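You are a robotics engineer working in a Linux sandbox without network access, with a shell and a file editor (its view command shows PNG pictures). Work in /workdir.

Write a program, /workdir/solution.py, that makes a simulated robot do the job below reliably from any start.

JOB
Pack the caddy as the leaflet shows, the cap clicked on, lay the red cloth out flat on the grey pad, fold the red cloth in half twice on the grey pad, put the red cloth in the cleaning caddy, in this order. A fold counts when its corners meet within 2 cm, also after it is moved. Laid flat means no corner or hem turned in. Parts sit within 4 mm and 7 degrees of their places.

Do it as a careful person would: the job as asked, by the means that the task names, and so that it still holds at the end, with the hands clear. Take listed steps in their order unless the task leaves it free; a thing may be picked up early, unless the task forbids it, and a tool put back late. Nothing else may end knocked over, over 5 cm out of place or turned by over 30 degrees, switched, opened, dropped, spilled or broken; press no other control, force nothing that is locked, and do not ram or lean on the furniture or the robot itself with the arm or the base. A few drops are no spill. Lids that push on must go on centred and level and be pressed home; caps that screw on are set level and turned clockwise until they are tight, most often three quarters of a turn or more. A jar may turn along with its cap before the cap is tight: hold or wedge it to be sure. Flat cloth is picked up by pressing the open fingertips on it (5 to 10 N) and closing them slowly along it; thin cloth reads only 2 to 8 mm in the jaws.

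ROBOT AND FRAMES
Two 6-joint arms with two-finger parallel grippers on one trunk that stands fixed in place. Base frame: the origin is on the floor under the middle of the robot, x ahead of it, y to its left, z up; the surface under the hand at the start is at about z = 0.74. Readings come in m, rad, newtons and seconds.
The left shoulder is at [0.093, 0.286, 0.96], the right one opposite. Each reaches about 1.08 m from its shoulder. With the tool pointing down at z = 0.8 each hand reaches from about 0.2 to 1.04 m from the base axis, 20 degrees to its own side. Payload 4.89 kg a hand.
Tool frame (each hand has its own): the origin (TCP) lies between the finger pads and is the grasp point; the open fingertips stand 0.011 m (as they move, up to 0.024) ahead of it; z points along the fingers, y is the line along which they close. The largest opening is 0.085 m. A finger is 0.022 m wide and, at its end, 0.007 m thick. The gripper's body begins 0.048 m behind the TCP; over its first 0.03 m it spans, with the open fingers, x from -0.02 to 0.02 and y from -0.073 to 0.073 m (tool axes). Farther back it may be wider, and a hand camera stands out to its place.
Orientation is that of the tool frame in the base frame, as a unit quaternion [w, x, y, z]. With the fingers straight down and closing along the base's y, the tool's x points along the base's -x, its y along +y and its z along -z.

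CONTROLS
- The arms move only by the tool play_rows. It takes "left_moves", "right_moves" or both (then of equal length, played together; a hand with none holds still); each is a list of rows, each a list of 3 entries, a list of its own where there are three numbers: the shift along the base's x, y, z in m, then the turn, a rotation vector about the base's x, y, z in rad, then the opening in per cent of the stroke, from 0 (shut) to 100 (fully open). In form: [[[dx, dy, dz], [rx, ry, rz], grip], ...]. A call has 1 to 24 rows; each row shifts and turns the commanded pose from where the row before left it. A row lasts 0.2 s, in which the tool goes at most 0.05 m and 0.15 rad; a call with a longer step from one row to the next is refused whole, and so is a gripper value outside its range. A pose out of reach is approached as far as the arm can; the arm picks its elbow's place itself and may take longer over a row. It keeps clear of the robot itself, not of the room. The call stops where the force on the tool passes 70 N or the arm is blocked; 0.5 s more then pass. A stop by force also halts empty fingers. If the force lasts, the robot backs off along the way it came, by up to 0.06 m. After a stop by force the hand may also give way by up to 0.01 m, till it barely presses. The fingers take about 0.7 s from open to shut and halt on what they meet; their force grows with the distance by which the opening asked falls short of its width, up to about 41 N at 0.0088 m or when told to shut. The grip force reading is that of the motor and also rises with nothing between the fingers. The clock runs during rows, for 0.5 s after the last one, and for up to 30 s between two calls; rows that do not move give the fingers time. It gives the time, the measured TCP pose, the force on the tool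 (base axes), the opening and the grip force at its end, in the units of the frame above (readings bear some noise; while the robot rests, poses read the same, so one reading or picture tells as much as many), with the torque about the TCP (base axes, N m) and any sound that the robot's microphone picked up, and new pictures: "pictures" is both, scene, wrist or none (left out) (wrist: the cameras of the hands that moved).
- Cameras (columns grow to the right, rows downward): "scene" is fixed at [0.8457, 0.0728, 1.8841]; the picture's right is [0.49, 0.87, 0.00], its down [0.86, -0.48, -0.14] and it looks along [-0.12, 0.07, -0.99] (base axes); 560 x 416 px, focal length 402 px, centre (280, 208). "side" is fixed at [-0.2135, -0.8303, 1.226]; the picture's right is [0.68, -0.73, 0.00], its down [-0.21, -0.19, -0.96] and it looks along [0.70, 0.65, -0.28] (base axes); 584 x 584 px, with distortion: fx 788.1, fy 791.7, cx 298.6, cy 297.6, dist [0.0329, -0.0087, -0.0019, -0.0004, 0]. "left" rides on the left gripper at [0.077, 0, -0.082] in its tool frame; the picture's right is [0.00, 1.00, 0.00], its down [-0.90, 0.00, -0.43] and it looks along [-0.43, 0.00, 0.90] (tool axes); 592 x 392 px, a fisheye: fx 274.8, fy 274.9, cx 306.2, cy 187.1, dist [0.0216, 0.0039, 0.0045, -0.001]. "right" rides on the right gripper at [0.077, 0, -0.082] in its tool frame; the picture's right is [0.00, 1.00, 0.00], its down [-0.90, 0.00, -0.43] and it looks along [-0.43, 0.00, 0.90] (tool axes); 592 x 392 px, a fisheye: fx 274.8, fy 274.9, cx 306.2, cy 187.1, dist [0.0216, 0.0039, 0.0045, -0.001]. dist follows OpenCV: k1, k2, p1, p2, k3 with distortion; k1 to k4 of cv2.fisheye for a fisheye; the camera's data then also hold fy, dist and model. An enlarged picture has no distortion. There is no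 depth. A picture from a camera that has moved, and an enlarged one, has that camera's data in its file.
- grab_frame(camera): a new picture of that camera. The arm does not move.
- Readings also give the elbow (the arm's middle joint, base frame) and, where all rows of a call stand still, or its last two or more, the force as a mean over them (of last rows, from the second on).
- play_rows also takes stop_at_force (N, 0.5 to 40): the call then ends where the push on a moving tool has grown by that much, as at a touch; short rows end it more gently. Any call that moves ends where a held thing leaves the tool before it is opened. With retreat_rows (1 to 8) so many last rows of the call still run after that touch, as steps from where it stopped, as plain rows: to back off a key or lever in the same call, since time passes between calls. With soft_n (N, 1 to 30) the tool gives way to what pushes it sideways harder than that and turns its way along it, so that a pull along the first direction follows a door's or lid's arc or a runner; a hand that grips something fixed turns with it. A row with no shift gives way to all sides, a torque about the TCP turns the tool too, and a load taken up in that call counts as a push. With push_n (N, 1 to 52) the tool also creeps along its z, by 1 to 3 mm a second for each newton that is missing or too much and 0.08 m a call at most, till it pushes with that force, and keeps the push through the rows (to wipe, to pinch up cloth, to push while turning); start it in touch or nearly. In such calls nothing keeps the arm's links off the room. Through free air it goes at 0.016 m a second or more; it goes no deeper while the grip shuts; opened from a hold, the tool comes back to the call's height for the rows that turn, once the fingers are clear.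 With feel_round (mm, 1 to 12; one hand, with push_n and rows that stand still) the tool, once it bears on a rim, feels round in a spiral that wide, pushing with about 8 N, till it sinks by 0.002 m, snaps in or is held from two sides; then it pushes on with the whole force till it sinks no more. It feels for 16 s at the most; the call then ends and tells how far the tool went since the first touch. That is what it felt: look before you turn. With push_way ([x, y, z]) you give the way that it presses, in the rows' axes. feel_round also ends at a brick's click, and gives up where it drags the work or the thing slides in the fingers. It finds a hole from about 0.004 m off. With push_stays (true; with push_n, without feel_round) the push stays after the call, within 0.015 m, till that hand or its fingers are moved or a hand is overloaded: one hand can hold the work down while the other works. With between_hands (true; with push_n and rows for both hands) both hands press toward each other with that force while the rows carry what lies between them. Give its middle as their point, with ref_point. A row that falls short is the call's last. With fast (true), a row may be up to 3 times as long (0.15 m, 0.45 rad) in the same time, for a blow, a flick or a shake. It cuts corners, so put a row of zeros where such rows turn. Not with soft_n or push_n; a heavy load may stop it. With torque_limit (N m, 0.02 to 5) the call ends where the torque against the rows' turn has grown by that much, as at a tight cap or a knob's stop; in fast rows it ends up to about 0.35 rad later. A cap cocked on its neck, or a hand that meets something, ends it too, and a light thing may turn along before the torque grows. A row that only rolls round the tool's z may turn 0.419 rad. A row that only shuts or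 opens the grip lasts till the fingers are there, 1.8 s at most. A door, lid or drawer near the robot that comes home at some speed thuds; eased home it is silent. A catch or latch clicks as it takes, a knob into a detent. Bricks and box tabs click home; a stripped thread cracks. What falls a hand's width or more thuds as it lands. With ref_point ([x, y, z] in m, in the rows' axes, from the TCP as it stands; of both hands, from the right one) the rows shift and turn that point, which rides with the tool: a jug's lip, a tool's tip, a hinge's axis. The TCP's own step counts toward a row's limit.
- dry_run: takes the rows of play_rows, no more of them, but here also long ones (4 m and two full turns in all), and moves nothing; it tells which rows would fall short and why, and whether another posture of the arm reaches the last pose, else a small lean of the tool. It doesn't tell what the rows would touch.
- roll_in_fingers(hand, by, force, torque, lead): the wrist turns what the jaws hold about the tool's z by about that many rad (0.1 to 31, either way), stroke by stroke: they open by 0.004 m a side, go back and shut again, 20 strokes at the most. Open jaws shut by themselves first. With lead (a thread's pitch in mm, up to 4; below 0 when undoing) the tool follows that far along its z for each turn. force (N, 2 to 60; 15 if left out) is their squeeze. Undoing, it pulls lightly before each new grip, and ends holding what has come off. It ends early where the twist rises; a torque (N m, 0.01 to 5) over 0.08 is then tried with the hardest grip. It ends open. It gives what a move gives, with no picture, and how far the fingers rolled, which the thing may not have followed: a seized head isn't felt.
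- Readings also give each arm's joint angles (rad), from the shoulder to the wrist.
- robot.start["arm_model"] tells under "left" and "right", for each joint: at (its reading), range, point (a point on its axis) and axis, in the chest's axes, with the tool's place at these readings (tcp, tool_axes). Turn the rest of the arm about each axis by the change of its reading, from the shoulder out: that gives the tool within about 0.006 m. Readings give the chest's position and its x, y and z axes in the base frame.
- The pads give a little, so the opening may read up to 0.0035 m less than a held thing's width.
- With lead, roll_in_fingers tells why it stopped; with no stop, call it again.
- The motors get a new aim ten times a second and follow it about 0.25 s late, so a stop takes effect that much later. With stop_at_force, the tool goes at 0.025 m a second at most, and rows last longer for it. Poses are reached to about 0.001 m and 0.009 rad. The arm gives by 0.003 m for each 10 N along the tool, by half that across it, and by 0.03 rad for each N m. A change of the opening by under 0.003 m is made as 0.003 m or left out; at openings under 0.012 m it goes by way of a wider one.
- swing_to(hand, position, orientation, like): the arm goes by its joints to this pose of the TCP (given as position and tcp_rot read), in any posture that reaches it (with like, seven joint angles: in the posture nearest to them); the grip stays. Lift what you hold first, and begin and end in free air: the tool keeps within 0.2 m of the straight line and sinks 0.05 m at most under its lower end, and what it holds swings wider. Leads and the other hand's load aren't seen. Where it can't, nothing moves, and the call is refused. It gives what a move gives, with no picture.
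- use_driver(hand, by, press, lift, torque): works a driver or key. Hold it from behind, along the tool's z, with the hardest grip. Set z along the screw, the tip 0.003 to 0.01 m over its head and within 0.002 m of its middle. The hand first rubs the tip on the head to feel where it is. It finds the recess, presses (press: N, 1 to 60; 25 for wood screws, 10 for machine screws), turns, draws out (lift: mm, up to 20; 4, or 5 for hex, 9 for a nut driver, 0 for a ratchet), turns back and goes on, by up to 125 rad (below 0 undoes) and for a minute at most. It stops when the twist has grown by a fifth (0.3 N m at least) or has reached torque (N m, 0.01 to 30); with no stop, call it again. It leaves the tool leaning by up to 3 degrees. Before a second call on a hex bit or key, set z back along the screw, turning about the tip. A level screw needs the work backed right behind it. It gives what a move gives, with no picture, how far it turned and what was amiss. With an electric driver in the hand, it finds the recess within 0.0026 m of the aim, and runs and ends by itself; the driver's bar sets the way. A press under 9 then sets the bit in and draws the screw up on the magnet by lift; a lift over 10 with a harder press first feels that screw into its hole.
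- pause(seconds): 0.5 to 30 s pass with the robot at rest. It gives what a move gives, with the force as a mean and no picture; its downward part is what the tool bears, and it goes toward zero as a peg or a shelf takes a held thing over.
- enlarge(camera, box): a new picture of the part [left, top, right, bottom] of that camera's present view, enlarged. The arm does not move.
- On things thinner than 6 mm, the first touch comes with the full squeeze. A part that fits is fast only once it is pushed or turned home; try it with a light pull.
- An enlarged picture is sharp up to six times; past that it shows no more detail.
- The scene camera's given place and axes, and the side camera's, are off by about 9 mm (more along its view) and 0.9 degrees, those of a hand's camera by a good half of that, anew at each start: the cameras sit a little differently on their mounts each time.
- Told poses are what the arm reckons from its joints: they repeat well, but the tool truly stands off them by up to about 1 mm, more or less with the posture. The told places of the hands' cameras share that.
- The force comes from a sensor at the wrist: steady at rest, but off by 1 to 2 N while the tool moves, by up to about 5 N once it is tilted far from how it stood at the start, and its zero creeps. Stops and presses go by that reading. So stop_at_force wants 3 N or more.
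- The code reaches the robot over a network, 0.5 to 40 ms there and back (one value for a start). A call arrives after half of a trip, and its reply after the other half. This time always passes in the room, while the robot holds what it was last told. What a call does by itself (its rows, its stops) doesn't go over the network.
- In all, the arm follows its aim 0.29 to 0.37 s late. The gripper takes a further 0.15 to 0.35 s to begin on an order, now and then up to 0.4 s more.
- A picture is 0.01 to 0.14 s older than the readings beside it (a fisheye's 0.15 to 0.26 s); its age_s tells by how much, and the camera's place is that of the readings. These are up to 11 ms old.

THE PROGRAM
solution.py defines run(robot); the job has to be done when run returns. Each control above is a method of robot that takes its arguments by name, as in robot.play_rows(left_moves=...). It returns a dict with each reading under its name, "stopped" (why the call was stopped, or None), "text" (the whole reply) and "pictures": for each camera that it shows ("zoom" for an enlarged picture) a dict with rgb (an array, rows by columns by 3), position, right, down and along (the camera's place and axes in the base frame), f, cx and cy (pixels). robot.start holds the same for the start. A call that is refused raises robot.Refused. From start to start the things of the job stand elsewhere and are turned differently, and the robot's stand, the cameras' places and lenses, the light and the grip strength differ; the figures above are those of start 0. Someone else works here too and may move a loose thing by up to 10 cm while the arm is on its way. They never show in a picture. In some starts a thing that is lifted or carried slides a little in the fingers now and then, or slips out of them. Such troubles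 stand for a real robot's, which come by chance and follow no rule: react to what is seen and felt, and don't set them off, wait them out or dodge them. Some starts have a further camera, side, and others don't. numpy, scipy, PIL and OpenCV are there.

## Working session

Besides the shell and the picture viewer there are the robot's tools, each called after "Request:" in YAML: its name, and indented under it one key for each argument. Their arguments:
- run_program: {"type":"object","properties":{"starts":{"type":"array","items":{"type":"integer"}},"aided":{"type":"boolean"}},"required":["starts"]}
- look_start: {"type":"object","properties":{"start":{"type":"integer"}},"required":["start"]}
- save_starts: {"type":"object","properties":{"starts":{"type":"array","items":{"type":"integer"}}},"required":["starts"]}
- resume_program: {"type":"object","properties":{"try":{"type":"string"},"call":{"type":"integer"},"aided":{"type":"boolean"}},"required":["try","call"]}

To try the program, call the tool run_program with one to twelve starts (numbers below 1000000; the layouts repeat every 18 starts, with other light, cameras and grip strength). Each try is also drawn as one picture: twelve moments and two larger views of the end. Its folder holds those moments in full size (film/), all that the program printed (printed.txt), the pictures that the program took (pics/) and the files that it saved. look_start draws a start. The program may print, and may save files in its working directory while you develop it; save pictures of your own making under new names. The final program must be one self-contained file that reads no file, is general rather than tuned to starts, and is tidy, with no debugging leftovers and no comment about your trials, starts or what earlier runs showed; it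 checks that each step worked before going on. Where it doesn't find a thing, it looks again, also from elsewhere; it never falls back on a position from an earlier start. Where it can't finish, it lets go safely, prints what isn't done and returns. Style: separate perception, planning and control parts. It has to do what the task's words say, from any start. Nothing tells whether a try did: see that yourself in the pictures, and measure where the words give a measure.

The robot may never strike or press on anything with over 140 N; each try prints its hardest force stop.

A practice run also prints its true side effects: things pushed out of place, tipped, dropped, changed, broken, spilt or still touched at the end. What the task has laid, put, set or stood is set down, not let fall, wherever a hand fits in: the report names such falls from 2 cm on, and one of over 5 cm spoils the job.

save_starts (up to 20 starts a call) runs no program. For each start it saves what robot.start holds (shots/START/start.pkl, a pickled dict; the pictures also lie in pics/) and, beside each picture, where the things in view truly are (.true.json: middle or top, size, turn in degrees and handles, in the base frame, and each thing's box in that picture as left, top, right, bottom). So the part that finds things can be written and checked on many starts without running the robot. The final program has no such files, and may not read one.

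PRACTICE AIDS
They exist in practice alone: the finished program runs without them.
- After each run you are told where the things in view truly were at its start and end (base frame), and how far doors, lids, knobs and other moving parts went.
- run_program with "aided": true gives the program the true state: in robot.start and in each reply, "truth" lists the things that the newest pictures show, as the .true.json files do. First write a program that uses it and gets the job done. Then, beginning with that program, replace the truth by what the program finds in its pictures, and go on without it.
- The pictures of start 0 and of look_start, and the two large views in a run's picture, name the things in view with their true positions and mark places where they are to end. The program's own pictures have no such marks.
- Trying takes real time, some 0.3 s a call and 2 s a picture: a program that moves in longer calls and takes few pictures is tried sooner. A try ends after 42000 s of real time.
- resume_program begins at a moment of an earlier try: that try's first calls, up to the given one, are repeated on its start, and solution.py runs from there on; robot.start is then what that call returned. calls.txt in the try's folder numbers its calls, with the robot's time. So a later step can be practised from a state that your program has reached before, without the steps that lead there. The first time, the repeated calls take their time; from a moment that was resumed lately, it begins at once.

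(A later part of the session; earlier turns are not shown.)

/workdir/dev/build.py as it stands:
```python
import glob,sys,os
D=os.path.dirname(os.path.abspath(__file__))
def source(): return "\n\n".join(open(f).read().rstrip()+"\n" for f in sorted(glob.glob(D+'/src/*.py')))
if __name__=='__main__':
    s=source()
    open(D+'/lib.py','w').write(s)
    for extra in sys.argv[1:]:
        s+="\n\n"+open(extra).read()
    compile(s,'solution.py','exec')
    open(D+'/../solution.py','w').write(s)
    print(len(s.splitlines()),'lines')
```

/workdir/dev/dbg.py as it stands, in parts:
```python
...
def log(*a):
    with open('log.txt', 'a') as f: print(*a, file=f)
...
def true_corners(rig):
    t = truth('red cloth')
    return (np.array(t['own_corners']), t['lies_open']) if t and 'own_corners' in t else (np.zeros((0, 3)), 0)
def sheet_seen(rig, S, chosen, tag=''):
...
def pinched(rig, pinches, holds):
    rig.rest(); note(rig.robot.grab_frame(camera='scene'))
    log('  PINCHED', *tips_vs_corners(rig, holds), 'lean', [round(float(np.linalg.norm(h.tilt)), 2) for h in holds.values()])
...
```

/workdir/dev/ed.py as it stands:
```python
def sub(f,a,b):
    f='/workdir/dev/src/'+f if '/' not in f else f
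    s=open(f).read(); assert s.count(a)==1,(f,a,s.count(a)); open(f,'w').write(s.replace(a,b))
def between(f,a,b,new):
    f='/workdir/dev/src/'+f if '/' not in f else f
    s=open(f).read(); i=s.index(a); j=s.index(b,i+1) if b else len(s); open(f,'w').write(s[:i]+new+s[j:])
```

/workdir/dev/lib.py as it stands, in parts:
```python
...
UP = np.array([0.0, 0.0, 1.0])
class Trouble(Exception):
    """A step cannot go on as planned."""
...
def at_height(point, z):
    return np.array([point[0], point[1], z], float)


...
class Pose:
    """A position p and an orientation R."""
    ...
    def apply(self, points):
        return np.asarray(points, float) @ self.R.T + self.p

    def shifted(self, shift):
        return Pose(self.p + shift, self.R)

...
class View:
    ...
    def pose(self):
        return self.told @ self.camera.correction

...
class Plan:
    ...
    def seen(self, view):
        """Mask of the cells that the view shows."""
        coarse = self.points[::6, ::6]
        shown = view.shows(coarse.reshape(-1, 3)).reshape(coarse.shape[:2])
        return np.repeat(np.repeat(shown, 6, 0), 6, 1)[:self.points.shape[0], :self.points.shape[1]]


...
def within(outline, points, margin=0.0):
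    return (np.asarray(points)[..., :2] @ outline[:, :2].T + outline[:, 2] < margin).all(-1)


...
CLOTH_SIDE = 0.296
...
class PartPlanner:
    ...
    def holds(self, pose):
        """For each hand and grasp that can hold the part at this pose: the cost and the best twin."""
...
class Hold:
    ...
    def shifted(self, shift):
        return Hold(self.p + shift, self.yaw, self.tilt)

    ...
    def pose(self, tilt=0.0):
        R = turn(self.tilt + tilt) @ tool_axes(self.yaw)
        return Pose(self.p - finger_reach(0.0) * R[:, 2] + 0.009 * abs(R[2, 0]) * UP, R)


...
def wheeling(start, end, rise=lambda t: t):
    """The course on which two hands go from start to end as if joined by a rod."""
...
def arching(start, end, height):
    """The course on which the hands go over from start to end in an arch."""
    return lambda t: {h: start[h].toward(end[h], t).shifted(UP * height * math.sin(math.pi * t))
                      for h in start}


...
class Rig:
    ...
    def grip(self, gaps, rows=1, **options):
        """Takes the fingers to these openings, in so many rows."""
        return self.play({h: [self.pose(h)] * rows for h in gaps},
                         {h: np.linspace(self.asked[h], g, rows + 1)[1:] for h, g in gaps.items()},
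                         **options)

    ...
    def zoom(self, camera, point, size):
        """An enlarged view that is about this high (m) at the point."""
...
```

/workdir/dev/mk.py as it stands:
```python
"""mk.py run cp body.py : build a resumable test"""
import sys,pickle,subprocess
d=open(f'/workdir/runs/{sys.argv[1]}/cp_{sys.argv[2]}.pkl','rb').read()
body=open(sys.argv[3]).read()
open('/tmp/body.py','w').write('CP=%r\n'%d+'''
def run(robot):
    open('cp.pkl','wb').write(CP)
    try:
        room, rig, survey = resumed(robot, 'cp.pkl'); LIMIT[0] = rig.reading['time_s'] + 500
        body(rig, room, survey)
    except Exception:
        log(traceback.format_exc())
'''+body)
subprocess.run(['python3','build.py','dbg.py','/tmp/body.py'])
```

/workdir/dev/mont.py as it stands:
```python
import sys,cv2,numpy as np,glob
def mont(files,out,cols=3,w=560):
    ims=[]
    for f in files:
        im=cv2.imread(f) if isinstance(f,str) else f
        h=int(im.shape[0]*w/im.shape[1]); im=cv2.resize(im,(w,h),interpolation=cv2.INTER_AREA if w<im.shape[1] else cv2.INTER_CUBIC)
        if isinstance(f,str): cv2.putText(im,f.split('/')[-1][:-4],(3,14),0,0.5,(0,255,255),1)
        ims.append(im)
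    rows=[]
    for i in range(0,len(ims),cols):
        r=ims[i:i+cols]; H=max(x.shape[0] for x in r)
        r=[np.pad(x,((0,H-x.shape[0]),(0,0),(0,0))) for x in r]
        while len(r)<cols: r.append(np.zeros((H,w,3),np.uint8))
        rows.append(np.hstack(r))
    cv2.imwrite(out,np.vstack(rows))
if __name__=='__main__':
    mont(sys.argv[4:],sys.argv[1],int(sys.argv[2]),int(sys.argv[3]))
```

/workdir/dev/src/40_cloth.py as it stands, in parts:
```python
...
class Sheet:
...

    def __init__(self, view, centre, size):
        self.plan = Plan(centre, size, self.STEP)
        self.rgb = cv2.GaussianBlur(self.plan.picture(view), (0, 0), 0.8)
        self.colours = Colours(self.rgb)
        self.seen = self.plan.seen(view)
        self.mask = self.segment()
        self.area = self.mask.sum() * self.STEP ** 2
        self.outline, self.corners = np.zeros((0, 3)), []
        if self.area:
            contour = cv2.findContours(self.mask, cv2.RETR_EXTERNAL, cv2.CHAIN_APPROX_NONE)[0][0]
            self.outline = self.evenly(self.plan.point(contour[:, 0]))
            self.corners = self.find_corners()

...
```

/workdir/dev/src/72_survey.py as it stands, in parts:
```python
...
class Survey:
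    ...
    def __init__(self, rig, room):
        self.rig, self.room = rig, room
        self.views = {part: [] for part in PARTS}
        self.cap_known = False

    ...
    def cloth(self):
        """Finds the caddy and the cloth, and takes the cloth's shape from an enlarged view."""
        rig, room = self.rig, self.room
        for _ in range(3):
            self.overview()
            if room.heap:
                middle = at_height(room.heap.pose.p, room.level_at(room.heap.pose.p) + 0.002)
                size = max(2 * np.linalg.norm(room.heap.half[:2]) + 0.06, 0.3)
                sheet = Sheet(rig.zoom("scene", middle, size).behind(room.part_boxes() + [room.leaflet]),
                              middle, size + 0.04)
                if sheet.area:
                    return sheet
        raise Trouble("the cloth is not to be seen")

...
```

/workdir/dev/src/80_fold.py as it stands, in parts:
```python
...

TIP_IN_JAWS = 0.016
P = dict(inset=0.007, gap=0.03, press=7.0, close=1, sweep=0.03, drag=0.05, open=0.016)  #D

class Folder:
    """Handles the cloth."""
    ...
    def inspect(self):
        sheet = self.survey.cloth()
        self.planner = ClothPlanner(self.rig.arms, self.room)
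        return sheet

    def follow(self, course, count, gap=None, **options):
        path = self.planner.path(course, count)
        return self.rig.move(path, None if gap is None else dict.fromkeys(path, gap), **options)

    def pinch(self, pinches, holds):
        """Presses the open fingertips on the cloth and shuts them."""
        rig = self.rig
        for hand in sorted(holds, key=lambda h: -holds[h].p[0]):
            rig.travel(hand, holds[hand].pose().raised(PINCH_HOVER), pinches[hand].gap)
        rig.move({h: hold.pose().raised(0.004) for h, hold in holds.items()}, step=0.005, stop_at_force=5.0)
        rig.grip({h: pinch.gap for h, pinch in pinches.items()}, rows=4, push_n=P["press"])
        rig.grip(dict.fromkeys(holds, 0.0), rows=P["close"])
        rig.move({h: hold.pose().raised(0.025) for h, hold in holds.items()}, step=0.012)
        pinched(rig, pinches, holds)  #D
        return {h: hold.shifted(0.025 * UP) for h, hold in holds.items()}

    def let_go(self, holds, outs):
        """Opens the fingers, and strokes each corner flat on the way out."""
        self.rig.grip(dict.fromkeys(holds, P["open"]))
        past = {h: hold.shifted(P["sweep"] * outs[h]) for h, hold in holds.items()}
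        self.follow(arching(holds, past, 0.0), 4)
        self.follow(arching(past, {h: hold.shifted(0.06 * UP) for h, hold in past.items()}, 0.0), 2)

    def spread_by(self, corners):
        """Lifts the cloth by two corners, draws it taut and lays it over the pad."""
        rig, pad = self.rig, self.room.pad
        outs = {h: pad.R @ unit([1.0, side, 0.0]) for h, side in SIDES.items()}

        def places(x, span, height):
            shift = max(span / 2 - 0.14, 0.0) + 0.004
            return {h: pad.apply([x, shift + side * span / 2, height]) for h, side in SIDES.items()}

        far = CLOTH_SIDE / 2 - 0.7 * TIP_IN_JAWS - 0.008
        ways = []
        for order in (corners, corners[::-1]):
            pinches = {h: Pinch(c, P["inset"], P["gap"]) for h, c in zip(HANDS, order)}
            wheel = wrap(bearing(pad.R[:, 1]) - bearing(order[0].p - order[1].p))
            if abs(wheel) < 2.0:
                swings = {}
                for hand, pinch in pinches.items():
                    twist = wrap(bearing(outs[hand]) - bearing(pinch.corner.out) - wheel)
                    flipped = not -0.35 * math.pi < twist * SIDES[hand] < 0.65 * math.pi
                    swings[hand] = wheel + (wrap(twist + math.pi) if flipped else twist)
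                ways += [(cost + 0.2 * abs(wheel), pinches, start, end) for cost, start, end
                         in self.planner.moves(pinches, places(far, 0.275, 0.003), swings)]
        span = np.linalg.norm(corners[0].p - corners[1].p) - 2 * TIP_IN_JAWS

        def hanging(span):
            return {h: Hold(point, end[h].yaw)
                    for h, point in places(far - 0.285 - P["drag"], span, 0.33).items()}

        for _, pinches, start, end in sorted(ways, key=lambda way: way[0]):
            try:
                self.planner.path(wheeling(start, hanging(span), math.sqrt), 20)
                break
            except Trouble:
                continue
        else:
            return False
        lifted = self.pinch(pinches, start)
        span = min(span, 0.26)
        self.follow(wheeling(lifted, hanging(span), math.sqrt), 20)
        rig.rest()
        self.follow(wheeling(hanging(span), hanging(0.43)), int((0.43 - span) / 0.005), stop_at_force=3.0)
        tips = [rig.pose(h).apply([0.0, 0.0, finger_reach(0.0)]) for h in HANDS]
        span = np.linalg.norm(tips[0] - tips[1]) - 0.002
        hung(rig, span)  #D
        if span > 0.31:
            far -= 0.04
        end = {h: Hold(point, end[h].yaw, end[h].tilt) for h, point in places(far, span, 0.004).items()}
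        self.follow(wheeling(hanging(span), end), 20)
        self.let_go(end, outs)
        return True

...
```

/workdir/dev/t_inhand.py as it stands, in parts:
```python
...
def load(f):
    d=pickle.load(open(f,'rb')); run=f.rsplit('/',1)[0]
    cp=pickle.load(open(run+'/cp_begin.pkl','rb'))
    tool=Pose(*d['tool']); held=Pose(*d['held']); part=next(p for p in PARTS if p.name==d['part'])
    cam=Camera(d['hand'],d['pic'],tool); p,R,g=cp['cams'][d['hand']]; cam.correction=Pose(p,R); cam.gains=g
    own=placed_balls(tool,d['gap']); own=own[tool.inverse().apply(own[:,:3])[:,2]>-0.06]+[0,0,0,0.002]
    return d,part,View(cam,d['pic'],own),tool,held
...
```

```bash
cd /workdir; P=runs/007_start0/pics; python3 dev/mont.py v/a.png 5 360 $P/046_zoom.png $P/052_zoom.png $P/054_zoom.png $P/056_zoom.png $P/061_zoom.png $P/065_zoom.png $P/067_zoom.png $P/070_zoom.png $P/074_zoom.png $P/078_zoom.png $P/081_zoom.png $P/083_zoom.png $P/087_zoom.png $P/092_zoom.png $P/094_zoom.png; cat dev/x_cloth.py | head -70
```

```text
def pinch_pose(rig, h, p, axis, gap):
    """p on the surface; axis = closing direction angle"""
    arm = rig.arms[h]; best = None
    for lean in np.arange(0, 0.6, 0.03):
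        for yaw in (axis + math.pi / 2, axis - math.pi / 2):
            for sg in (1, -1):
                R = tool_axes(yaw, sg * lean)
                tip = R @ np.array([0.008 * sg * min(lean / 0.2, 1), 0, finger_reach(gap)])
                pose = Pose(p - tip, R)
                if arm.reaches(pose, 0.015) and arm.reaches(pose.raised(0.06), 0.008):
                    c = abs(arm.posture(pose)[1])
                    if best is None or c < best[0]: best = (c, pose)
        if best: return best[1]
def pinch(rig, jobs, gap=0.03, press=7, rows=3):
    poses = {h: pinch_pose(rig, h, np.array(p), a, gap) for h, (p, a) in jobs.items()}
    rig.move({h: [q.raised(0.06), q.raised(0.006)] for h, q in poses.items()}, {h: gap for h in poses})
    rig.grip({h: gap for h in poses}, rows=4, push_n=press)
    for h in poses: state(rig, h, 'press')
    rig.grip({h: 0.0 for h in poses}, rows=rows, push_n=press)
    rig.move({h: rig.pose(h).raised(0.03) for h in poses}, step=0.015)
    for h in poses: state(rig, h, 'pinched')
def go(rig, pts, step=0.035, yaws=None, **kw):
    return rig.move({h: [rig.arms[h].easy_pose(np.array(p), (yaws or {}).get(h)) for p in ps] for h, ps in pts.items()}, step=step, **kw)
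def save_view(name, v):
    keep(name, dict(rgb=v.rgb, f=v.f[0], fy=v.f[1], cx=v.centre[0] + PIXEL_MIDDLE, cy=v.centre[1] + PIXEL_MIDDLE, position=v.told.p, right=v.told.R[:, 0], down=v.told.R[:, 1], along=v.told.R[:, 2], dist=v.dist, model='fisheye' if v.fisheye else ''))
def scene_shot(rig, p, size=0.55, tag=''):
    v = View(rig.robot.start['pictures']['scene'])
    c = v.project(p); half = size / 2 / np.linalg.norm(np.array(p) - v.pose.p) * v.f[0]
    r = rig.robot.enlarge(camera='scene', box=[int(max(c[0] - half * 1.34, 0)), int(max(c[1] - half, 0)), int(min(c[0] + half * 1.34, 560)), int(min(c[1] + half, 416))])
    t = truth(r, 'red cloth') or truth(rig.robot.grab_frame(camera='scene'), 'red cloth')
    if t: log(tag, 'cloth', t['own_corners'], 'open', t['lies_open'], 'top', t['top_z'])
    return t
S=(('left',1),('right',-1))
def resume_rig(robot):
    rig=Rig(robot)
    for h in HANDS:
        if rig.gap(h)<0.012: rig.asked[h]=0.0
    r=robot.grab_frame(camera='scene')
    robot.start['pictures']=dict(robot.start.get('pictures',{}),scene=r['pictures']['scene'])
    robot.start['truth']=r.get('truth',[])
    return rig
def aim(rig,h,p,size):
    """zoom the hand camera on p without a first picture"""
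    q=rig.pose(h); c=q.apply([0.077,0,-0.082]); Rc=q.R@np.array([[0,-0.9027,-0.4302],[1,0,0],[0,-0.4302,0.9027]])
    v=View(dict(rgb=None,f=274.8,cx=306.2,cy=187.1,model='fisheye',dist=[0.0216,0.0039,0.0045,-0.001],position=c,right=Rc[:,0],down=Rc[:,1],along=Rc[:,2]))
    u=v.project(p); half=size/2/np.linalg.norm(np.array(p)-c)*275
    return rig.zoom(h,[max(u[0]-half,0),max(u[1]-half,0),min(u[0]+half,592),min(u[1]+half,392)])
```

View /workdir/v/a.png

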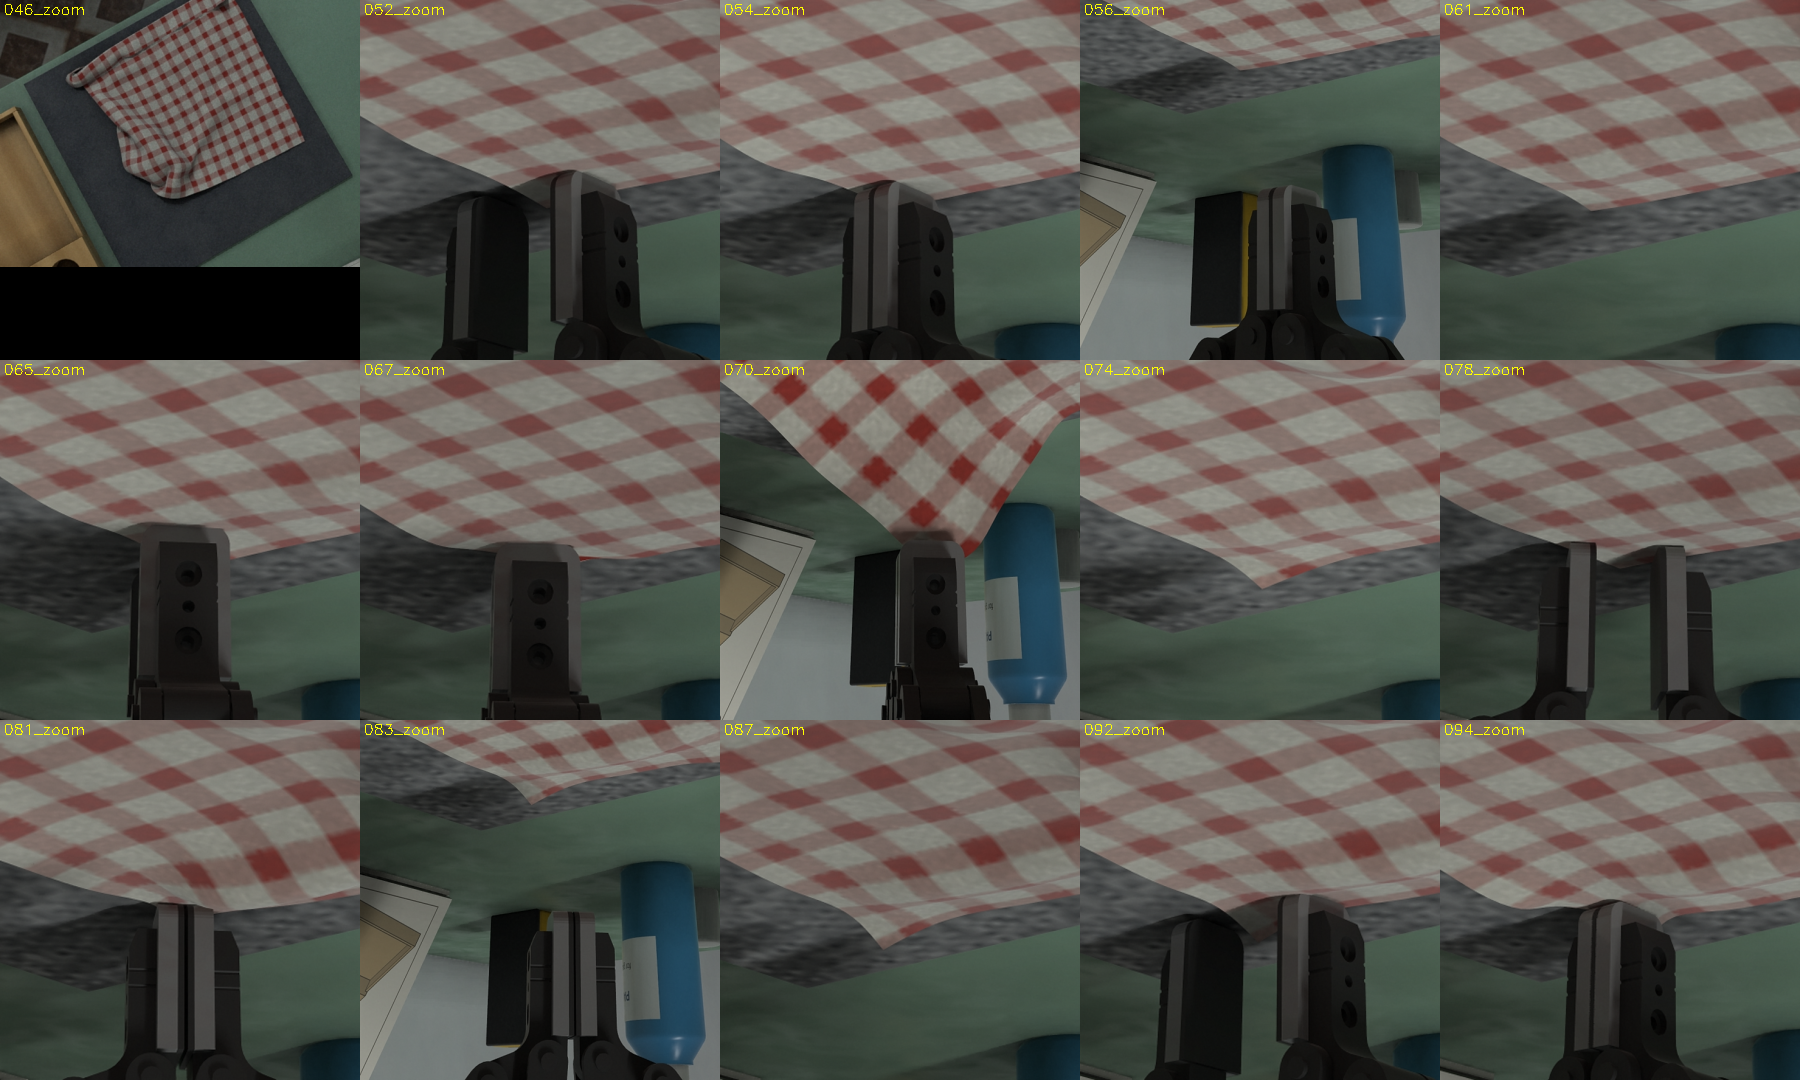

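```bash
cd /workdir/dev; cat t_sheet.py | head -50; cat tools.py | head -60
```

```text
from tools import *
import time
def draw_sheet(S,txt='',marks=()):
    im=np.clip(S.rgb*1.4,0,255).astype(np.uint8).copy()
    if len(S.outline): cv2.polylines(im,[S.plan.cell(S.outline).round().astype(np.int32)],True,(255,255,0),1)
    im=np.ascontiguousarray(im.transpose(1,0,2)[::-1,::-1])
    H,W=im.shape[:2]
    def px(p): c=S.plan.cell(p); return (int(W-1-c[1]),int(H-1-c[0]))
    for c in S.corners:
        cv2.line(im,px(c.p),px(c.p+0.02*c.out),(0,255,255),1)
        cv2.putText(im,'%d'%(100*c.likeness),px(c.p+0.03*c.out),0,0.6,(0,255,0) if c.likeness>0.5 else (255,255,255),2)
    for p,col in marks: cv2.circle(im,px(np.array(p)),5,col,2)
    cv2.putText(im,txt+' %.0f%%'%(100*S.area/CLOTH_SIDE**2),(5,22),0,0.65,(255,255,0),2)
    return im
if __name__=='__main__':
    ims=[]
    for r,n in [('005_start0',25),('005_start3',24),('005_start4',25),('005_start9',25),('006_start0',44),('005_start0',1),('005_start3',1),('005_start4',1),('005_start9',1),('005_start3',10),('005_start4',10),('006_start0',26)]:
        cam=Camera('scene',loadpic(f'/workdir/runs/005_{r[4:]}/pics/000_scene.png')); v=View(cam,loadpic(f'/workdir/runs/{r}/pics/{n:03d}_zoom.png'))
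        c=v.on_level(v.lens.size/2.,0.745); t0=time.time()
        S=Sheet(v,c,0.52 if n>1 else 0.4); ims.append(draw_sheet(S,r)); print(r,v.lens.size,'%.2fs'%(time.time()-t0))
    show(ims,4,440)
import sys,pickle,json,glob; sys.path.insert(0,'/workdir/dev')
from lib import *
from mont import mont
np.set_printoptions(precision=4, suppress=True, linewidth=150)
def loadpic(p):
    p=p[:-4] if p.endswith('.png') else p
    d=json.load(open(p+'.json')); d['rgb']=cv2.imread(p+'.png')[...,::-1].copy(); return d
def pic(r): return next(iter(r['pictures'].values()))
def DD(s): return pickle.load(open(f'/workdir/runs/008_start{s}/D.pkl','rb'))
def truth(reading, name, key='centre'):
    for t in reading.get('truth', []):
        if t['name'] == name and key in t: return t
def show(ims,cols=3,w=560,out='/workdir/v/a.png'): mont([np.ascontiguousarray(i[...,::-1]) if i.ndim==3 else cv2.cvtColor(i,cv2.COLOR_GRAY2BGR) for i in ims],out,cols,w)
class FakeRig:
    def __init__(s,start):
        s.arms={h:ArmModel(start['arm_model'][h],np.array(start['chest position'])) for h in HANDS}
        s.cams={n:Camera(n,p,s.pose(start,n) if n in HANDS else None) for n,p in start['pictures'].items()}
    def pose(s,r,h):
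        w,x,y,z=r[h+'_tcp_rot']; return Pose(r[h+'_position'],Rotation.from_quat([x,y,z,w]).as_matrix())
    def view(s,cam,r,gap=0.085):
        p=pic(r) if 'pictures' in r else r
        if cam in HANDS:
            tool=told_pose(p)@s.cams[cam].mount.inverse(); b=hand_balls(gap); b=b[b[:,0]<0.05]
            return View(s.cams[cam],p,np.column_stack([tool.apply(b[:,:3]),b[:,3]+0.002]))
        return View(s.cams[cam],p)
def draw(view,pose,edges,im=None,col=(255,0,255),k=1):
    im=np.clip(view.rgb*1.3,0,255).astype(np.uint8) if im is None else im
    if im.shape[1]==view.rgb.shape[1] and k>1: im=cv2.resize(im,None,fx=k,fy=k,interpolation=cv2.INTER_CUBIC)
    P=pose.apply(edges.points); P=P[view.shows(P)]
    for u in view.project(P): cv2.circle(im,tuple((((u+0.5)*k-0.5)*16).astype(int)),14,col,-1,cv2.LINE_AA,4)
    return im
def calib(s):
    D=DD(s); R=FakeRig(D['start'])
    views=[R.view(h,D[h+k]) for h in HANDS for k in '01234' if h+k in D]
    pad=Pad.spot(R.view('right',D['right3']))
    p,sh=calibrate(pad,views,0.05)
    sc=R.view('scene',D['scene']); aim_camera(sc,Pad.spot(sc).p,p.p)
    p,sh2=calibrate(p,[R.view('scene',D['scene_pad'])],1e-5)
    return D,R,p,sh+sh2,views,pad
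```

```bash
cd /workdir/dev; cat > t_heaps.py <<'E'
from tools import *
out=[]
for s in range(18):
    T=json.load(open(glob.glob(f'/workdir/shots/{s}/pics/*scene.true.json')[0]))
    T=T if isinstance(T,list) else T.get('things',T)
    c=[t for t in T if t['name']=='red cloth']
    if not c: print(s,'hidden'); continue
    c=c[0]; oc=np.array(c['own_corners']); m=np.array(c['centre'])
    print(s,m,c['lies_open'],((oc-m)*1000).round().astype(int).tolist())
E
python3 t_heaps.py; ls ../shots/0/pics
```

```text
0 [0.791 0.266 0.763] 0.21 [[-34, 96, -18], [38, 37, -17], [-46, -125, -18], [-53, 34, -18]]
1 [0.766 0.156 0.76 ] 0.25 [[-24, 89, -19], [49, 41, -17], [-54, -120, -14], [-43, 54, -15]]
2 [0.778 0.311 0.758] 0.23 [[-22, 79, -17], [54, 49, -16], [-43, -136, -17], [-42, 35, -5]]
3 [0.752 0.245 0.761] 0.24 [[-22, 98, -20], [51, 41, -16], [-49, -122, -16], [-43, 36, -20]]
4 [0.792 0.27  0.763] 0.16 [[-21, 95, -18], [46, 38, -20], [-64, -118, -18], [-27, 45, 22]]
5 [0.798 0.196 0.758] 0.24 [[-16, 100, -17], [52, 39, -10], [-47, -122, -13], [-38, 45, -15]]
6 [0.85  0.258 0.76 ] 0.26 [[-58, 81, -19], [27, 49, -11], [9, -138, -19], [-64, 32, -15]]
7 [0.764 0.298 0.761] 0.23 [[-27, 85, -20], [44, 43, -13], [-54, -108, -15], [-35, 50, -18]]
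8 [0.76  0.238 0.76 ] 0.25 [[-23, 83, -19], [48, 43, -12], [-58, -115, -15], [-35, 52, -17]]
9 [0.768 0.305 0.764] 0.24 [[-26, 104, -15], [28, 32, -18], [-56, -105, -23], [-43, 55, -8]]
10 [0.806 0.258 0.763] 0.24 [[5, 85, -21], [57, 30, -20], [-87, -90, -18], [-19, 65, -20]]
11 [0.761 0.42  0.761] 0.24 [[-25, 77, -20], [49, 46, -13], [-57, -108, -20], [-35, 52, -5]]
12 [0.763 0.275 0.763] 0.21 [[-38, 87, -22], [49, 47, -17], [-51, -109, -22], [-49, 39, -22]]
13 [0.777 0.235 0.761] 0.23 [[-8, 107, -18], [43, 27, -12], [-63, -104, -16], [-32, 51, -16]]
14 [0.77  0.326 0.76 ] 0.21 [[-18, 82, -19], [55, 41, -16], [-63, -119, -15], [-32, 37, -16]]
15 [0.785 0.144 0.76 ] 0.22 [[-25, 84, -19], [48, 57, -11], [-57, -117, -15], [-65, 29, -18]]
16 [0.749 0.262 0.758] 0.24 [[-20, 91, -17], [51, 48, -6], [-43, -130, -13], [-56, 30, -17]]
17 [0.838 0.253 0.76 ] 0.22 [[-22, 106, -16], [34, 31, -12], [-54, -112, -15], [-39, 49, -5]]
000_left.json
000_left.png
000_left.true.json
000_right.json
000_right.png
000_right.true.json
000_scene.json
000_scene.png
000_scene.true.json
000_side.json
000_side.png
000_side.true.json
```

```bash
cd /workdir/dev; cat src/30_fixtures.py; cat ed.py
```

```text
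# ======================================================================================
# Perception: the pad, the caddy and the leaflet
# ======================================================================================

TABLE_HEIGHT = 0.74
WORK_AREA = ((0.9, 0.0, TABLE_HEIGHT), (0.9, 1.7))


def best_rectangle(plan, inside, around, size, yaws):
    """The level pose of a rectangle that is full of one mask and ringed by another."""
    reach = int(np.hypot(*size) / 2 / plan.step) + 8
    grid = np.stack(np.meshgrid(*[np.arange(-reach, reach + 1)] * 2), -1) * plan.step
    best = (-1.0, None)
    for yaw in yaws:
        beyond = (np.abs(grid @ turn(UP * yaw)[:2, :2]) - np.array(size) / 2).max(-1)
        body, ring = beyond < 0, (beyond > 0) & (beyond < 0.015)
        score = sum(share * cv2.filter2D(mask.astype(np.float32), -1,
                                         (kernel / kernel.sum()).astype(np.float32),
                                         borderType=cv2.BORDER_CONSTANT)
                    for share, mask, kernel in ((0.6, inside, body), (0.4, around, ring)))
        _, top, _, cell = cv2.minMaxLoc(score)
        if top > best[0]:
            best = (top, Pose(plan.point(cell), turn(UP * yaw)))
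    return best


class Pad:
    """The grey pad; its frame lies in the middle of its top."""

    SIDE, THICKNESS = 0.356, 0.004

    @classmethod
    def edges(cls, eye):
        edges = Edges.frame(np.zeros(3), [cls.SIDE] * 2, NOT_GREEN, 0.008)
        flank_shows = ((eye - edges.points) * edges.outward).sum(1) > 0
        edges.points[flank_shows, 2] = -cls.THICKNESS
        return edges

    @classmethod
    def spot(cls, view):
        plan = Plan(*WORK_AREA, 0.005)
        colours = Colours(plan.picture(view))
        score, pose = best_rectangle(plan, colours.dark & plan.seen(view), colours.green,
                                     [cls.SIDE] * 2, np.radians(np.arange(-45, 45, 3)))
        return pose.raised(cls.THICKNESS) if score > 0.6 else None


def calibrate(pad, views, pad_doubt, height_doubt=1e-5):
    """Fits the pad's pose, and the way each camera sits on its mount, to views of the pad.

    Returns the pose and, for each view, the share of the pad's outline that fits."""
    cameras = list({v.camera.name: v.camera for v in views}.values())
    before = {c.name: c.correction for c in cameras}
    doubt = np.concatenate([[pad_doubt, pad_doubt, height_doubt, 4 * pad_doubt]] + [
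        [0.004] * 3 + [0.008] * 3 if c.name in HANDS else [0.01] * 3 + [0.02] * 3 for c in cameras])

    def unpack(x):
        return (pad.nudged(np.array([x[0], x[1], x[2], 0, 0, x[3]])),
                {c.name: before[c.name].nudged(x[4 + 6 * i:10 + 6 * i])
                 for i, c in enumerate(cameras)})

    def misses(x):
        pose, corrections = unpack(x)
        return np.concatenate([m.misses(pose, m.view.told @ corrections[m.view.camera.name])
                               for m in matches])

    x, pose = np.zeros(len(doubt)), pad
    for reach in (0.022, 0.014, 0.008, 0.004, 0.003):
        matches = [Matches(v, pose, Pad.edges(pose.inverse().apply(v.pose.p)), reach) for v in views]
        x = solve(misses, doubt, x, 0.4 * reach)
        pose, corrections = unpack(x)
        for camera in cameras:
            camera.correction = corrections[camera.name]
    return pose, [(np.abs(m.misses(pose)) < 0.0012).sum() / max(m.tried, 1) for m in matches]


def aim_camera(view, seen, true):
    """Turns the view's camera on its mount so that what it saw at one point lies at another."""
    a, b = (unit(view.pose.inverse().apply(p)) for p in (seen, true))
    view.camera.correction = view.camera.correction @ Pose(np.zeros(3), turn(np.cross(a, b)))


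class Caddy:
    """The caddy; its frame lies under its middle, with x toward the block of sockets."""

    SIZE, BLOCK, HEIGHT = (0.28, 0.224), 0.07, 0.042
    WALL, WALL_HEIGHT, FLOOR, SOCKET_DEPTH = 0.007, 0.028, 0.006, 0.034
    TRAY_MIDDLE = np.array([-0.031, 0.0, FLOOR])
    ROUND_SOCKET = np.array([0.105, 0.068, HEIGHT])
    WIDE_SOCKET = np.array([0.105, -0.003, HEIGHT])
    SMALL_SOCKET = np.array([0.105, -0.072, HEIGHT])

    @classmethod
    def edges(cls, eye):
        edges = (Edges.ring(cls.ROUND_SOCKET, 0.022, BRIGHT, inward=True)
                 + Edges.frame(cls.WIDE_SOCKET, (0.047, 0.027), BRIGHT, 0.003, inward=True)
                 + Edges.frame(cls.SMALL_SOCKET, (0.018, 0.018), BRIGHT, 0.002, inward=True))
        top = Edges.frame(np.array([0.105, 0.0, cls.HEIGHT]), (cls.BLOCK, cls.SIZE[1]), WOODEN)
        top = top.only((top.outward[:, 0] > -0.5) & (((eye - top.points) * top.outward).sum(1) < 0))
        foot = Edges.frame(np.zeros(3), cls.SIZE, WOODEN, 0.008)
        return edges + top + foot.only(((eye - foot.points) * foot.outward).sum(1) > 0.02)

    @classmethod
    def spot(cls, view, table):
        plan = Plan(at_height(WORK_AREA[0], table + 0.025), WORK_AREA[1], 0.005)
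        colours = Colours(plan.picture(view))
        score, pose = best_rectangle(plan, colours.wood, ~colours.wood, cls.SIZE,
                                     np.radians(np.arange(-90, 90, 4)))
        if score < 0.65:
            return None
        guesses = [Pose(at_height(pose.p, table), pose.R @ turn(UP * a)) for a in (0, math.pi)]
        return max((cls.refine(g, [view], 0.02) for g in guesses), key=lambda fit: fit[1])[0]

    @classmethod
    def refine(cls, pose, views, reach=0.005):
        return fit_pose(cls, pose, views, [reach, reach, 0.0007, 0, 0, 4 * reach],
                        [r for r in (0.02, 0.01, 0.005, 0.0025, 0.0015) if r <= reach])

    @classmethod
    def boxes(cls, pose):
        (length, width), wall, high = cls.SIZE, cls.WALL, cls.WALL_HEIGHT
        shapes = [((0.105, 0, cls.HEIGHT / 2), (cls.BLOCK, width, cls.HEIGHT)),
                  (((wall - length) / 2, 0, high / 2), (wall, width, high)),
                  ((0, (width - wall) / 2, high / 2), (length, wall, high)),
                  ((0, (wall - width) / 2, high / 2), (length, wall, high))]
        return [Box(pose @ Pose(middle), size) for middle, size in shapes]


def spot_leaflet(view, pad):
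    """A box round the leaflet, which leans back from its lower edge behind the pad."""
    plan = Plan(pad.apply([0.3, 0.0, -Pad.THICKNESS]), (0.4, 1.1), 0.004)
    colours = Colours(plan.picture(view))
    white = colours.grey & (colours.level > 1.45 * np.median(colours.level[colours.green]))
    white = cv2.morphologyEx(white.astype(np.uint8), cv2.MORPH_CLOSE, np.ones((3, 3)))
    labels, count = ndimage.label(white)
    sizes = np.bincount(labels.ravel(), minlength=2)[1:]
    foot, yaw, width = pad.apply([Pad.SIDE / 2, 0.0, 0.0]), 0.0, 0.7
    if count and sizes.max() * plan.step ** 2 > 0.01:
        sheet = labels == 1 + sizes.argmax()
        rows = np.flatnonzero(sheet.any(1))
        front = plan.point(np.column_stack([sheet[rows].argmax(1), rows]))
        best = 0
        for angle in np.radians(np.arange(-35, 36, 1.0)):
            depth = front @ heading(angle)
            near = depth < np.sort(depth)[4] + 0.007
            if near.sum() > max(best, 40):
                best, side = near.sum(), front[near] @ heading(angle + math.pi / 2)
                foot = (np.sort(depth)[4] * heading(angle)
                        + (side.min() + side.max()) / 2 * heading(angle + math.pi / 2))
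                yaw, width = angle, np.ptp(side) + 0.02
    leaning = Pose(at_height(foot, plan.z), turn(UP * yaw) @ turn([0.0, 0.55, 0.0]))
    return Box(leaning @ Pose([0.05, 0.0, 0.16]), (0.1, width, 0.38))


def spot_table(view, table):
    """The outline of the green table, as far as the view shows it."""
    plan = Plan(at_height(WORK_AREA[0], table), WORK_AREA[1], 0.005)
    green = Colours(plan.picture(view)).green & plan.seen(view)
    green = cv2.morphologyEx(green.astype(np.uint8), cv2.MORPH_OPEN, np.ones((5, 5)))
    labels, _ = ndimage.label(green)
    large = np.flatnonzero(np.bincount(labels.ravel()) * plan.step ** 2 > 0.02)
    return ConvexHull(plan.points[np.isin(labels, large) & (labels > 0)][:, :2]).equations


def within(outline, points, margin=0.0):
    return (np.asarray(points)[..., :2] @ outline[:, :2].T + outline[:, 2] < margin).all(-1)


def spot_heap(view, table, outline):
    """A box round the cloth, however it lies."""
    plan = Plan(at_height(WORK_AREA[0], table + 0.015), WORK_AREA[1], 0.005)
    pink = Colours(plan.picture(view)).pink & plan.seen(view) & within(outline, plan.points)
    labels, _ = ndimage.label(cv2.morphologyEx(pink.astype(np.uint8), cv2.MORPH_CLOSE, np.ones((5, 5))))
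    sizes = np.bincount(labels.ravel(), minlength=2)[1:]
    if sizes.max() * plan.step ** 2 < 0.005:
        return None
    cells = np.argwhere(labels == 1 + sizes.argmax())[:, ::-1].astype(np.float32)
    middle, size, angle = cv2.minAreaRect(cells)
    return Box(Pose(at_height(plan.point(middle), table + 0.03), turn(UP * math.radians(angle))),
               np.append(np.array(size) * plan.step, 0.06))
def sub(f,a,b):
    f='/workdir/dev/src/'+f if '/' not in f else f
    s=open(f).read(); assert s.count(a)==1,(f,a,s.count(a)); open(f,'w').write(s.replace(a,b))
def between(f,a,b,new):
    f='/workdir/dev/src/'+f if '/' not in f else f
    s=open(f).read(); i=s.index(a); j=s.index(b,i+1) if b else len(s); open(f,'w').write(s[:i]+new+s[j:])
```

```bash
cd /workdir/dev; tail -2 ../runs/014_start13/calls.txt; python3 - <<'E'
from ed import *
sub('40_cloth.py','def __init__(self, view, centre, size):','def __init__(self, view, centre, size, table):')
sub('40_cloth.py','self.seen = self.plan.seen(view)','self.seen = self.plan.seen(view) & within(table, self.plan.points, -0.004)')
sub('72_survey.py','middle, size + 0.04)','middle, size + 0.04, room.outline)')
sub('80_fold.py','''        rig.grip(dict.fromkeys(holds, 0.0), rows=P["close"])
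''','''        tipshot(rig, holds, "press")  #D
        rig.grip(dict.fromkeys(holds, 0.0), rows=P["close"])
''')
sub('80_fold.py','''        self.rig.grip(dict.fromkeys(holds, P["open"]))
''','''        tipshot(self.rig, holds, "down")  #D
        self.rig.grip(dict.fromkeys(holds, P["open"]))
        tipshot(self.rig, holds, "open")  #D
''')
sub('80_fold.py','''past.items()}, 0.0), 2)
''','''past.items()}, 0.0), 2)
        tipshot(self.rig, holds, "up", -0.06)  #D
''')
E
cat >> dbg.py <<'E'
NTIP = [0]; TIPS = [True]
def tipshot(rig, hands, tag, dz=0.0, size=0.09):
    if not TIPS[0]: return
    for h in hands:
        p = rig.pose(h).apply([0, 0, 0.022]) + dz * UP
        rig.zoom(h, p, size); NTIP[0] += 1
        cv2.imwrite('tip%03d_%s_%s.png' % (NTIP[0], h[0], tag), LASTPIC[0]['rgb'][..., ::-1])
E
sed -i 's/^    log(.  PINCHED.*/&\n    tipshot(rig, holds, "lift")/' dbg.py
cat > b1.py <<'E'
def body(rig, room, survey):
    room.pad = Pose(at_height(room.pad.p, 0.7444), room.pad.R)
    f = Folder(rig, room, survey)
    for k in range(3):
        sheet = f.inspect(); tc, _ = true_corners(rig)
        near = tc[np.argsort(tc[:, 0])[:2]] if k else tc[[0, 3]]
        cs = [min(sheet.corners, key=lambda c: np.linalg.norm(c.p - q)) for q in near]
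        sheet_seen(rig, sheet, cs)
        if k == 2: break
        log(f.spread_by(cs))
E
python3 mk.py 013_start13 brush b1.py
```

```text
271 466.9 s enlarge
272 467.1 s enlarge
2343 lines
```

Request:
resume_program:
  try: "014_start13"
  call: 272
  aided: true

```text
start 13: the program ran to its end; ended at 593 s after 84 calls; force stops 0; side effects: none; picture: runs/015_start13/film.png
truly, at the start (base frame, m): mister bottle middle [0.846, 0.19, 0.803], turned -123.0 degrees; felt eraser middle [0.95, 0.264, 0.782], turned 72.0 degrees; dusting brush middle [0.652, 0.276, 0.748], turned 16.0 degrees; mister cap middle [0.962, 0.385, 0.756], turned 24.0 degrees; red cloth middle [0.777, 0.235, 0.761], its own corners [[0.769, 0.342, 0.743], [0.82, 0.262, 0.749], [0.714, 0.131, 0.745], [0.745, 0.286, 0.745]], 23% lying open; grey pad top [0.78, -0.035, 0.744], turned -90.0 degrees; cleaning caddy top [0.739, -0.345, 0.746], turned -90.0 degrees; cleaning caddy middle [0.77, -0.345, 0.761], turned -90.0 degrees
truly, at the end (base frame, m): mister bottle middle [0.885, -0.28, 0.811], turned -61.0 degrees; felt eraser middle [0.884, -0.352, 0.79], turned -90.0 degrees; dusting brush middle [0.883, -0.421, 0.816], turned 90.0 degrees; mister cap middle [0.885, -0.28, 0.864], turned 45.0 degrees; red cloth middle [0.722, -0.187, 0.756], its own corners [[0.565, -0.147, 0.706], [0.696, -0.153, 0.748], [0.867, -0.127, 0.756], [0.666, -0.207, 0.756]], 38% lying open; grey pad top [0.78, -0.035, 0.744], turned -90.0 degrees; cleaning caddy top [0.747, -0.347, 0.746], turned -90.0 degrees
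```

```bash
cd /workdir; grep -v '^    t' runs/015_start13/log.txt | cut -c1-300; python3 dev/mont.py v/a.png 5 380 runs/015_start13/sheet*.png; python3 dev/mont.py v/b.png 10 190 runs/015_start13/tip*.png
```

```text
overview caddy  heap (array([0.8399, 0.0471, 0.7704]), array([0.1502, 0.0935, 0.03  ]))
SHEET 1  area 0.554 true 0.54 [[0.781, 0.204, 0.741], [0.786, 0.101, 0.749], [0.868, -0.115, 0.745], [0.739, -0.05, 0.745]] chosen [([0.781, 0.203, 0.746], 0.24), ([0.724, -0.047, 0.746], 0.03)] real 687
  PINCHED l gap 0.0 gf 24 corner0 in tool [16. 13. 29.] r gap 1.7 gf 30 corner3 in tool [-7. -6. 12.] lean [0.0, 0.0]
  HUNG span 0.428 l gap 0.0 gf 24 corner3 in tool [289. 298.  21.] r gap 0.7 gf 31 corner3 in tool [  6. -13.  20.] [array([0. , 0.7, 1. ]), array([-0.6,  0.1, -1.1])]
True
overview caddy err [-0.4 -1.2  0.5] yaw -0.7/-90.0 heap (array([ 0.7444, -0.1772,  0.7704]), array([0.0791, 0.1239, 0.03  ]))
SHEET 3  area 0.327 true 0.33 [[0.664, -0.165, 0.748], [0.725, -0.153, 0.745], [0.633, -0.119, 0.745], [0.868, -0.174, 0.762]] chosen [([0.633, -0.12, 0.746], 0.72), ([0.626, -0.199, 0.746], 0.09)] real 936
  PINCHED l gap 0.0 gf 25 corner2 in tool [-11. -11.  30.] r gap 1.9 gf 31 corner0 in tool [ -4. -39.  33.] lean [0.16, 0.4]
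  HUNG span 0.425 l gap 0.0 gf 25 corner2 in tool [-330. -261.   56.] r gap 1.9 gf 31 corner2 in tool [-40. -27.  56.] [array([0.4, 0.1, 0.9]), array([ 0. , -0.6, -0.7])]
True
overview caddy err [-0.4 -1.2  0.5] yaw -0.7/-90.0 heap (array([ 0.7343, -0.1799,  0.7704]), array([0.0726, 0.1434, 0.03  ]))
SHEET 5  area 0.370 true 0.38 [[0.565, -0.147, 0.706], [0.696, -0.153, 0.748], [0.867, -0.127, 0.756], [0.666, -0.207, 0.756]] chosen [([0.593, -0.119, 0.746], 0.17), ([0.615, -0.252, 0.746], 0.37)] real 1276
```

View /workdir/v/a.png

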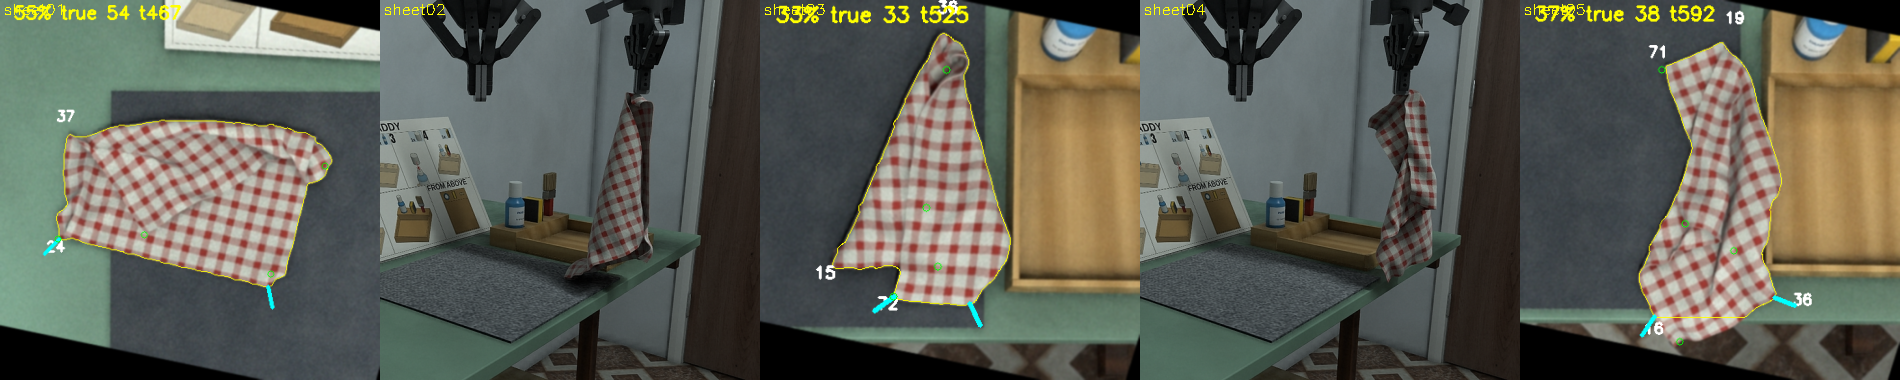

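View /workdir/v/b.png

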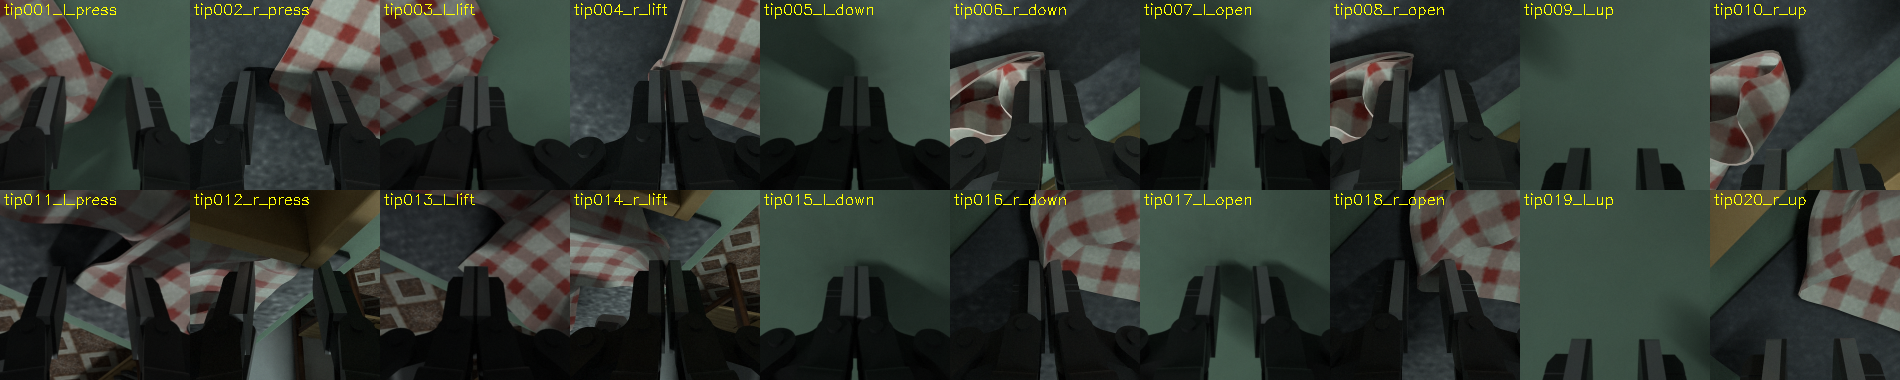

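```bash
cd /workdir/dev; python3 - <<'E'
from ed import *
sub('80_fold.py','P = dict(inset=0.007, gap=0.03, press=7.0, close=1, sweep=0.03, drag=0.05, open=0.016)','P = dict(inset=0.019, gap=0.024, press=7.0, close=3, sweep=0.035, drag=0.04, open=0.03)')
sub('80_fold.py','TIP_IN_JAWS = 0.016','TIP_IN_JAWS = 0.03')
sub('80_fold.py','''        pinched(rig, pinches, holds)  #D
''','''        pinched(rig, pinches, holds)  #D
        if min(map(rig.gap, holds)) < 0.001:
            raise Trouble("the fingers did not catch the cloth")
''')
between('80_fold.py','    def let_go','    def spread_by','''    def let_go(self, holds, outs):
        """Opens the fingers, and strokes each corner flat on the way out."""
        tipshot(self.rig, holds, "down")  #D
        self.rig.grip(dict.fromkeys(holds, P["open"]))
        tipshot(self.rig, holds, "open")  #D
        self.follow(arching(holds, {h: hold.shifted(0.03 * UP) for h, hold in holds.items()}, 0.0), 2)
        tipshot(self.rig, holds, "up", -0.03)  #D

''')
sub('80_fold.py','''        self.follow(wheeling(hanging(span), end), 20)''','''        self.follow(wheeling(hanging(span), end, lambda t: t ** 1.15), 20)''')
sub('80_fold.py','span = min(span, 0.26)','span = min(span, 0.23)')
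sub('80_fold.py','places(far, 0.275, 0.003)','places(far, 0.255, 0.003)')
sub('80_fold.py','shift = max(span / 2 - 0.14, 0.0) + 0.004','shift = max(span / 2 - 0.13, 0.0) + 0.002')
sub('80_fold.py','far - 0.285 - P["drag"]','far - 0.275 - P["drag"]')
sub('80_fold.py','far = CLOTH_SIDE / 2 - 0.7 * TIP_IN_JAWS - 0.008','far = CLOTH_SIDE / 2 - 0.7 * TIP_IN_JAWS')
E
python3 mk.py 013_start13 brush b1.py
```

```text
2343 lines
```

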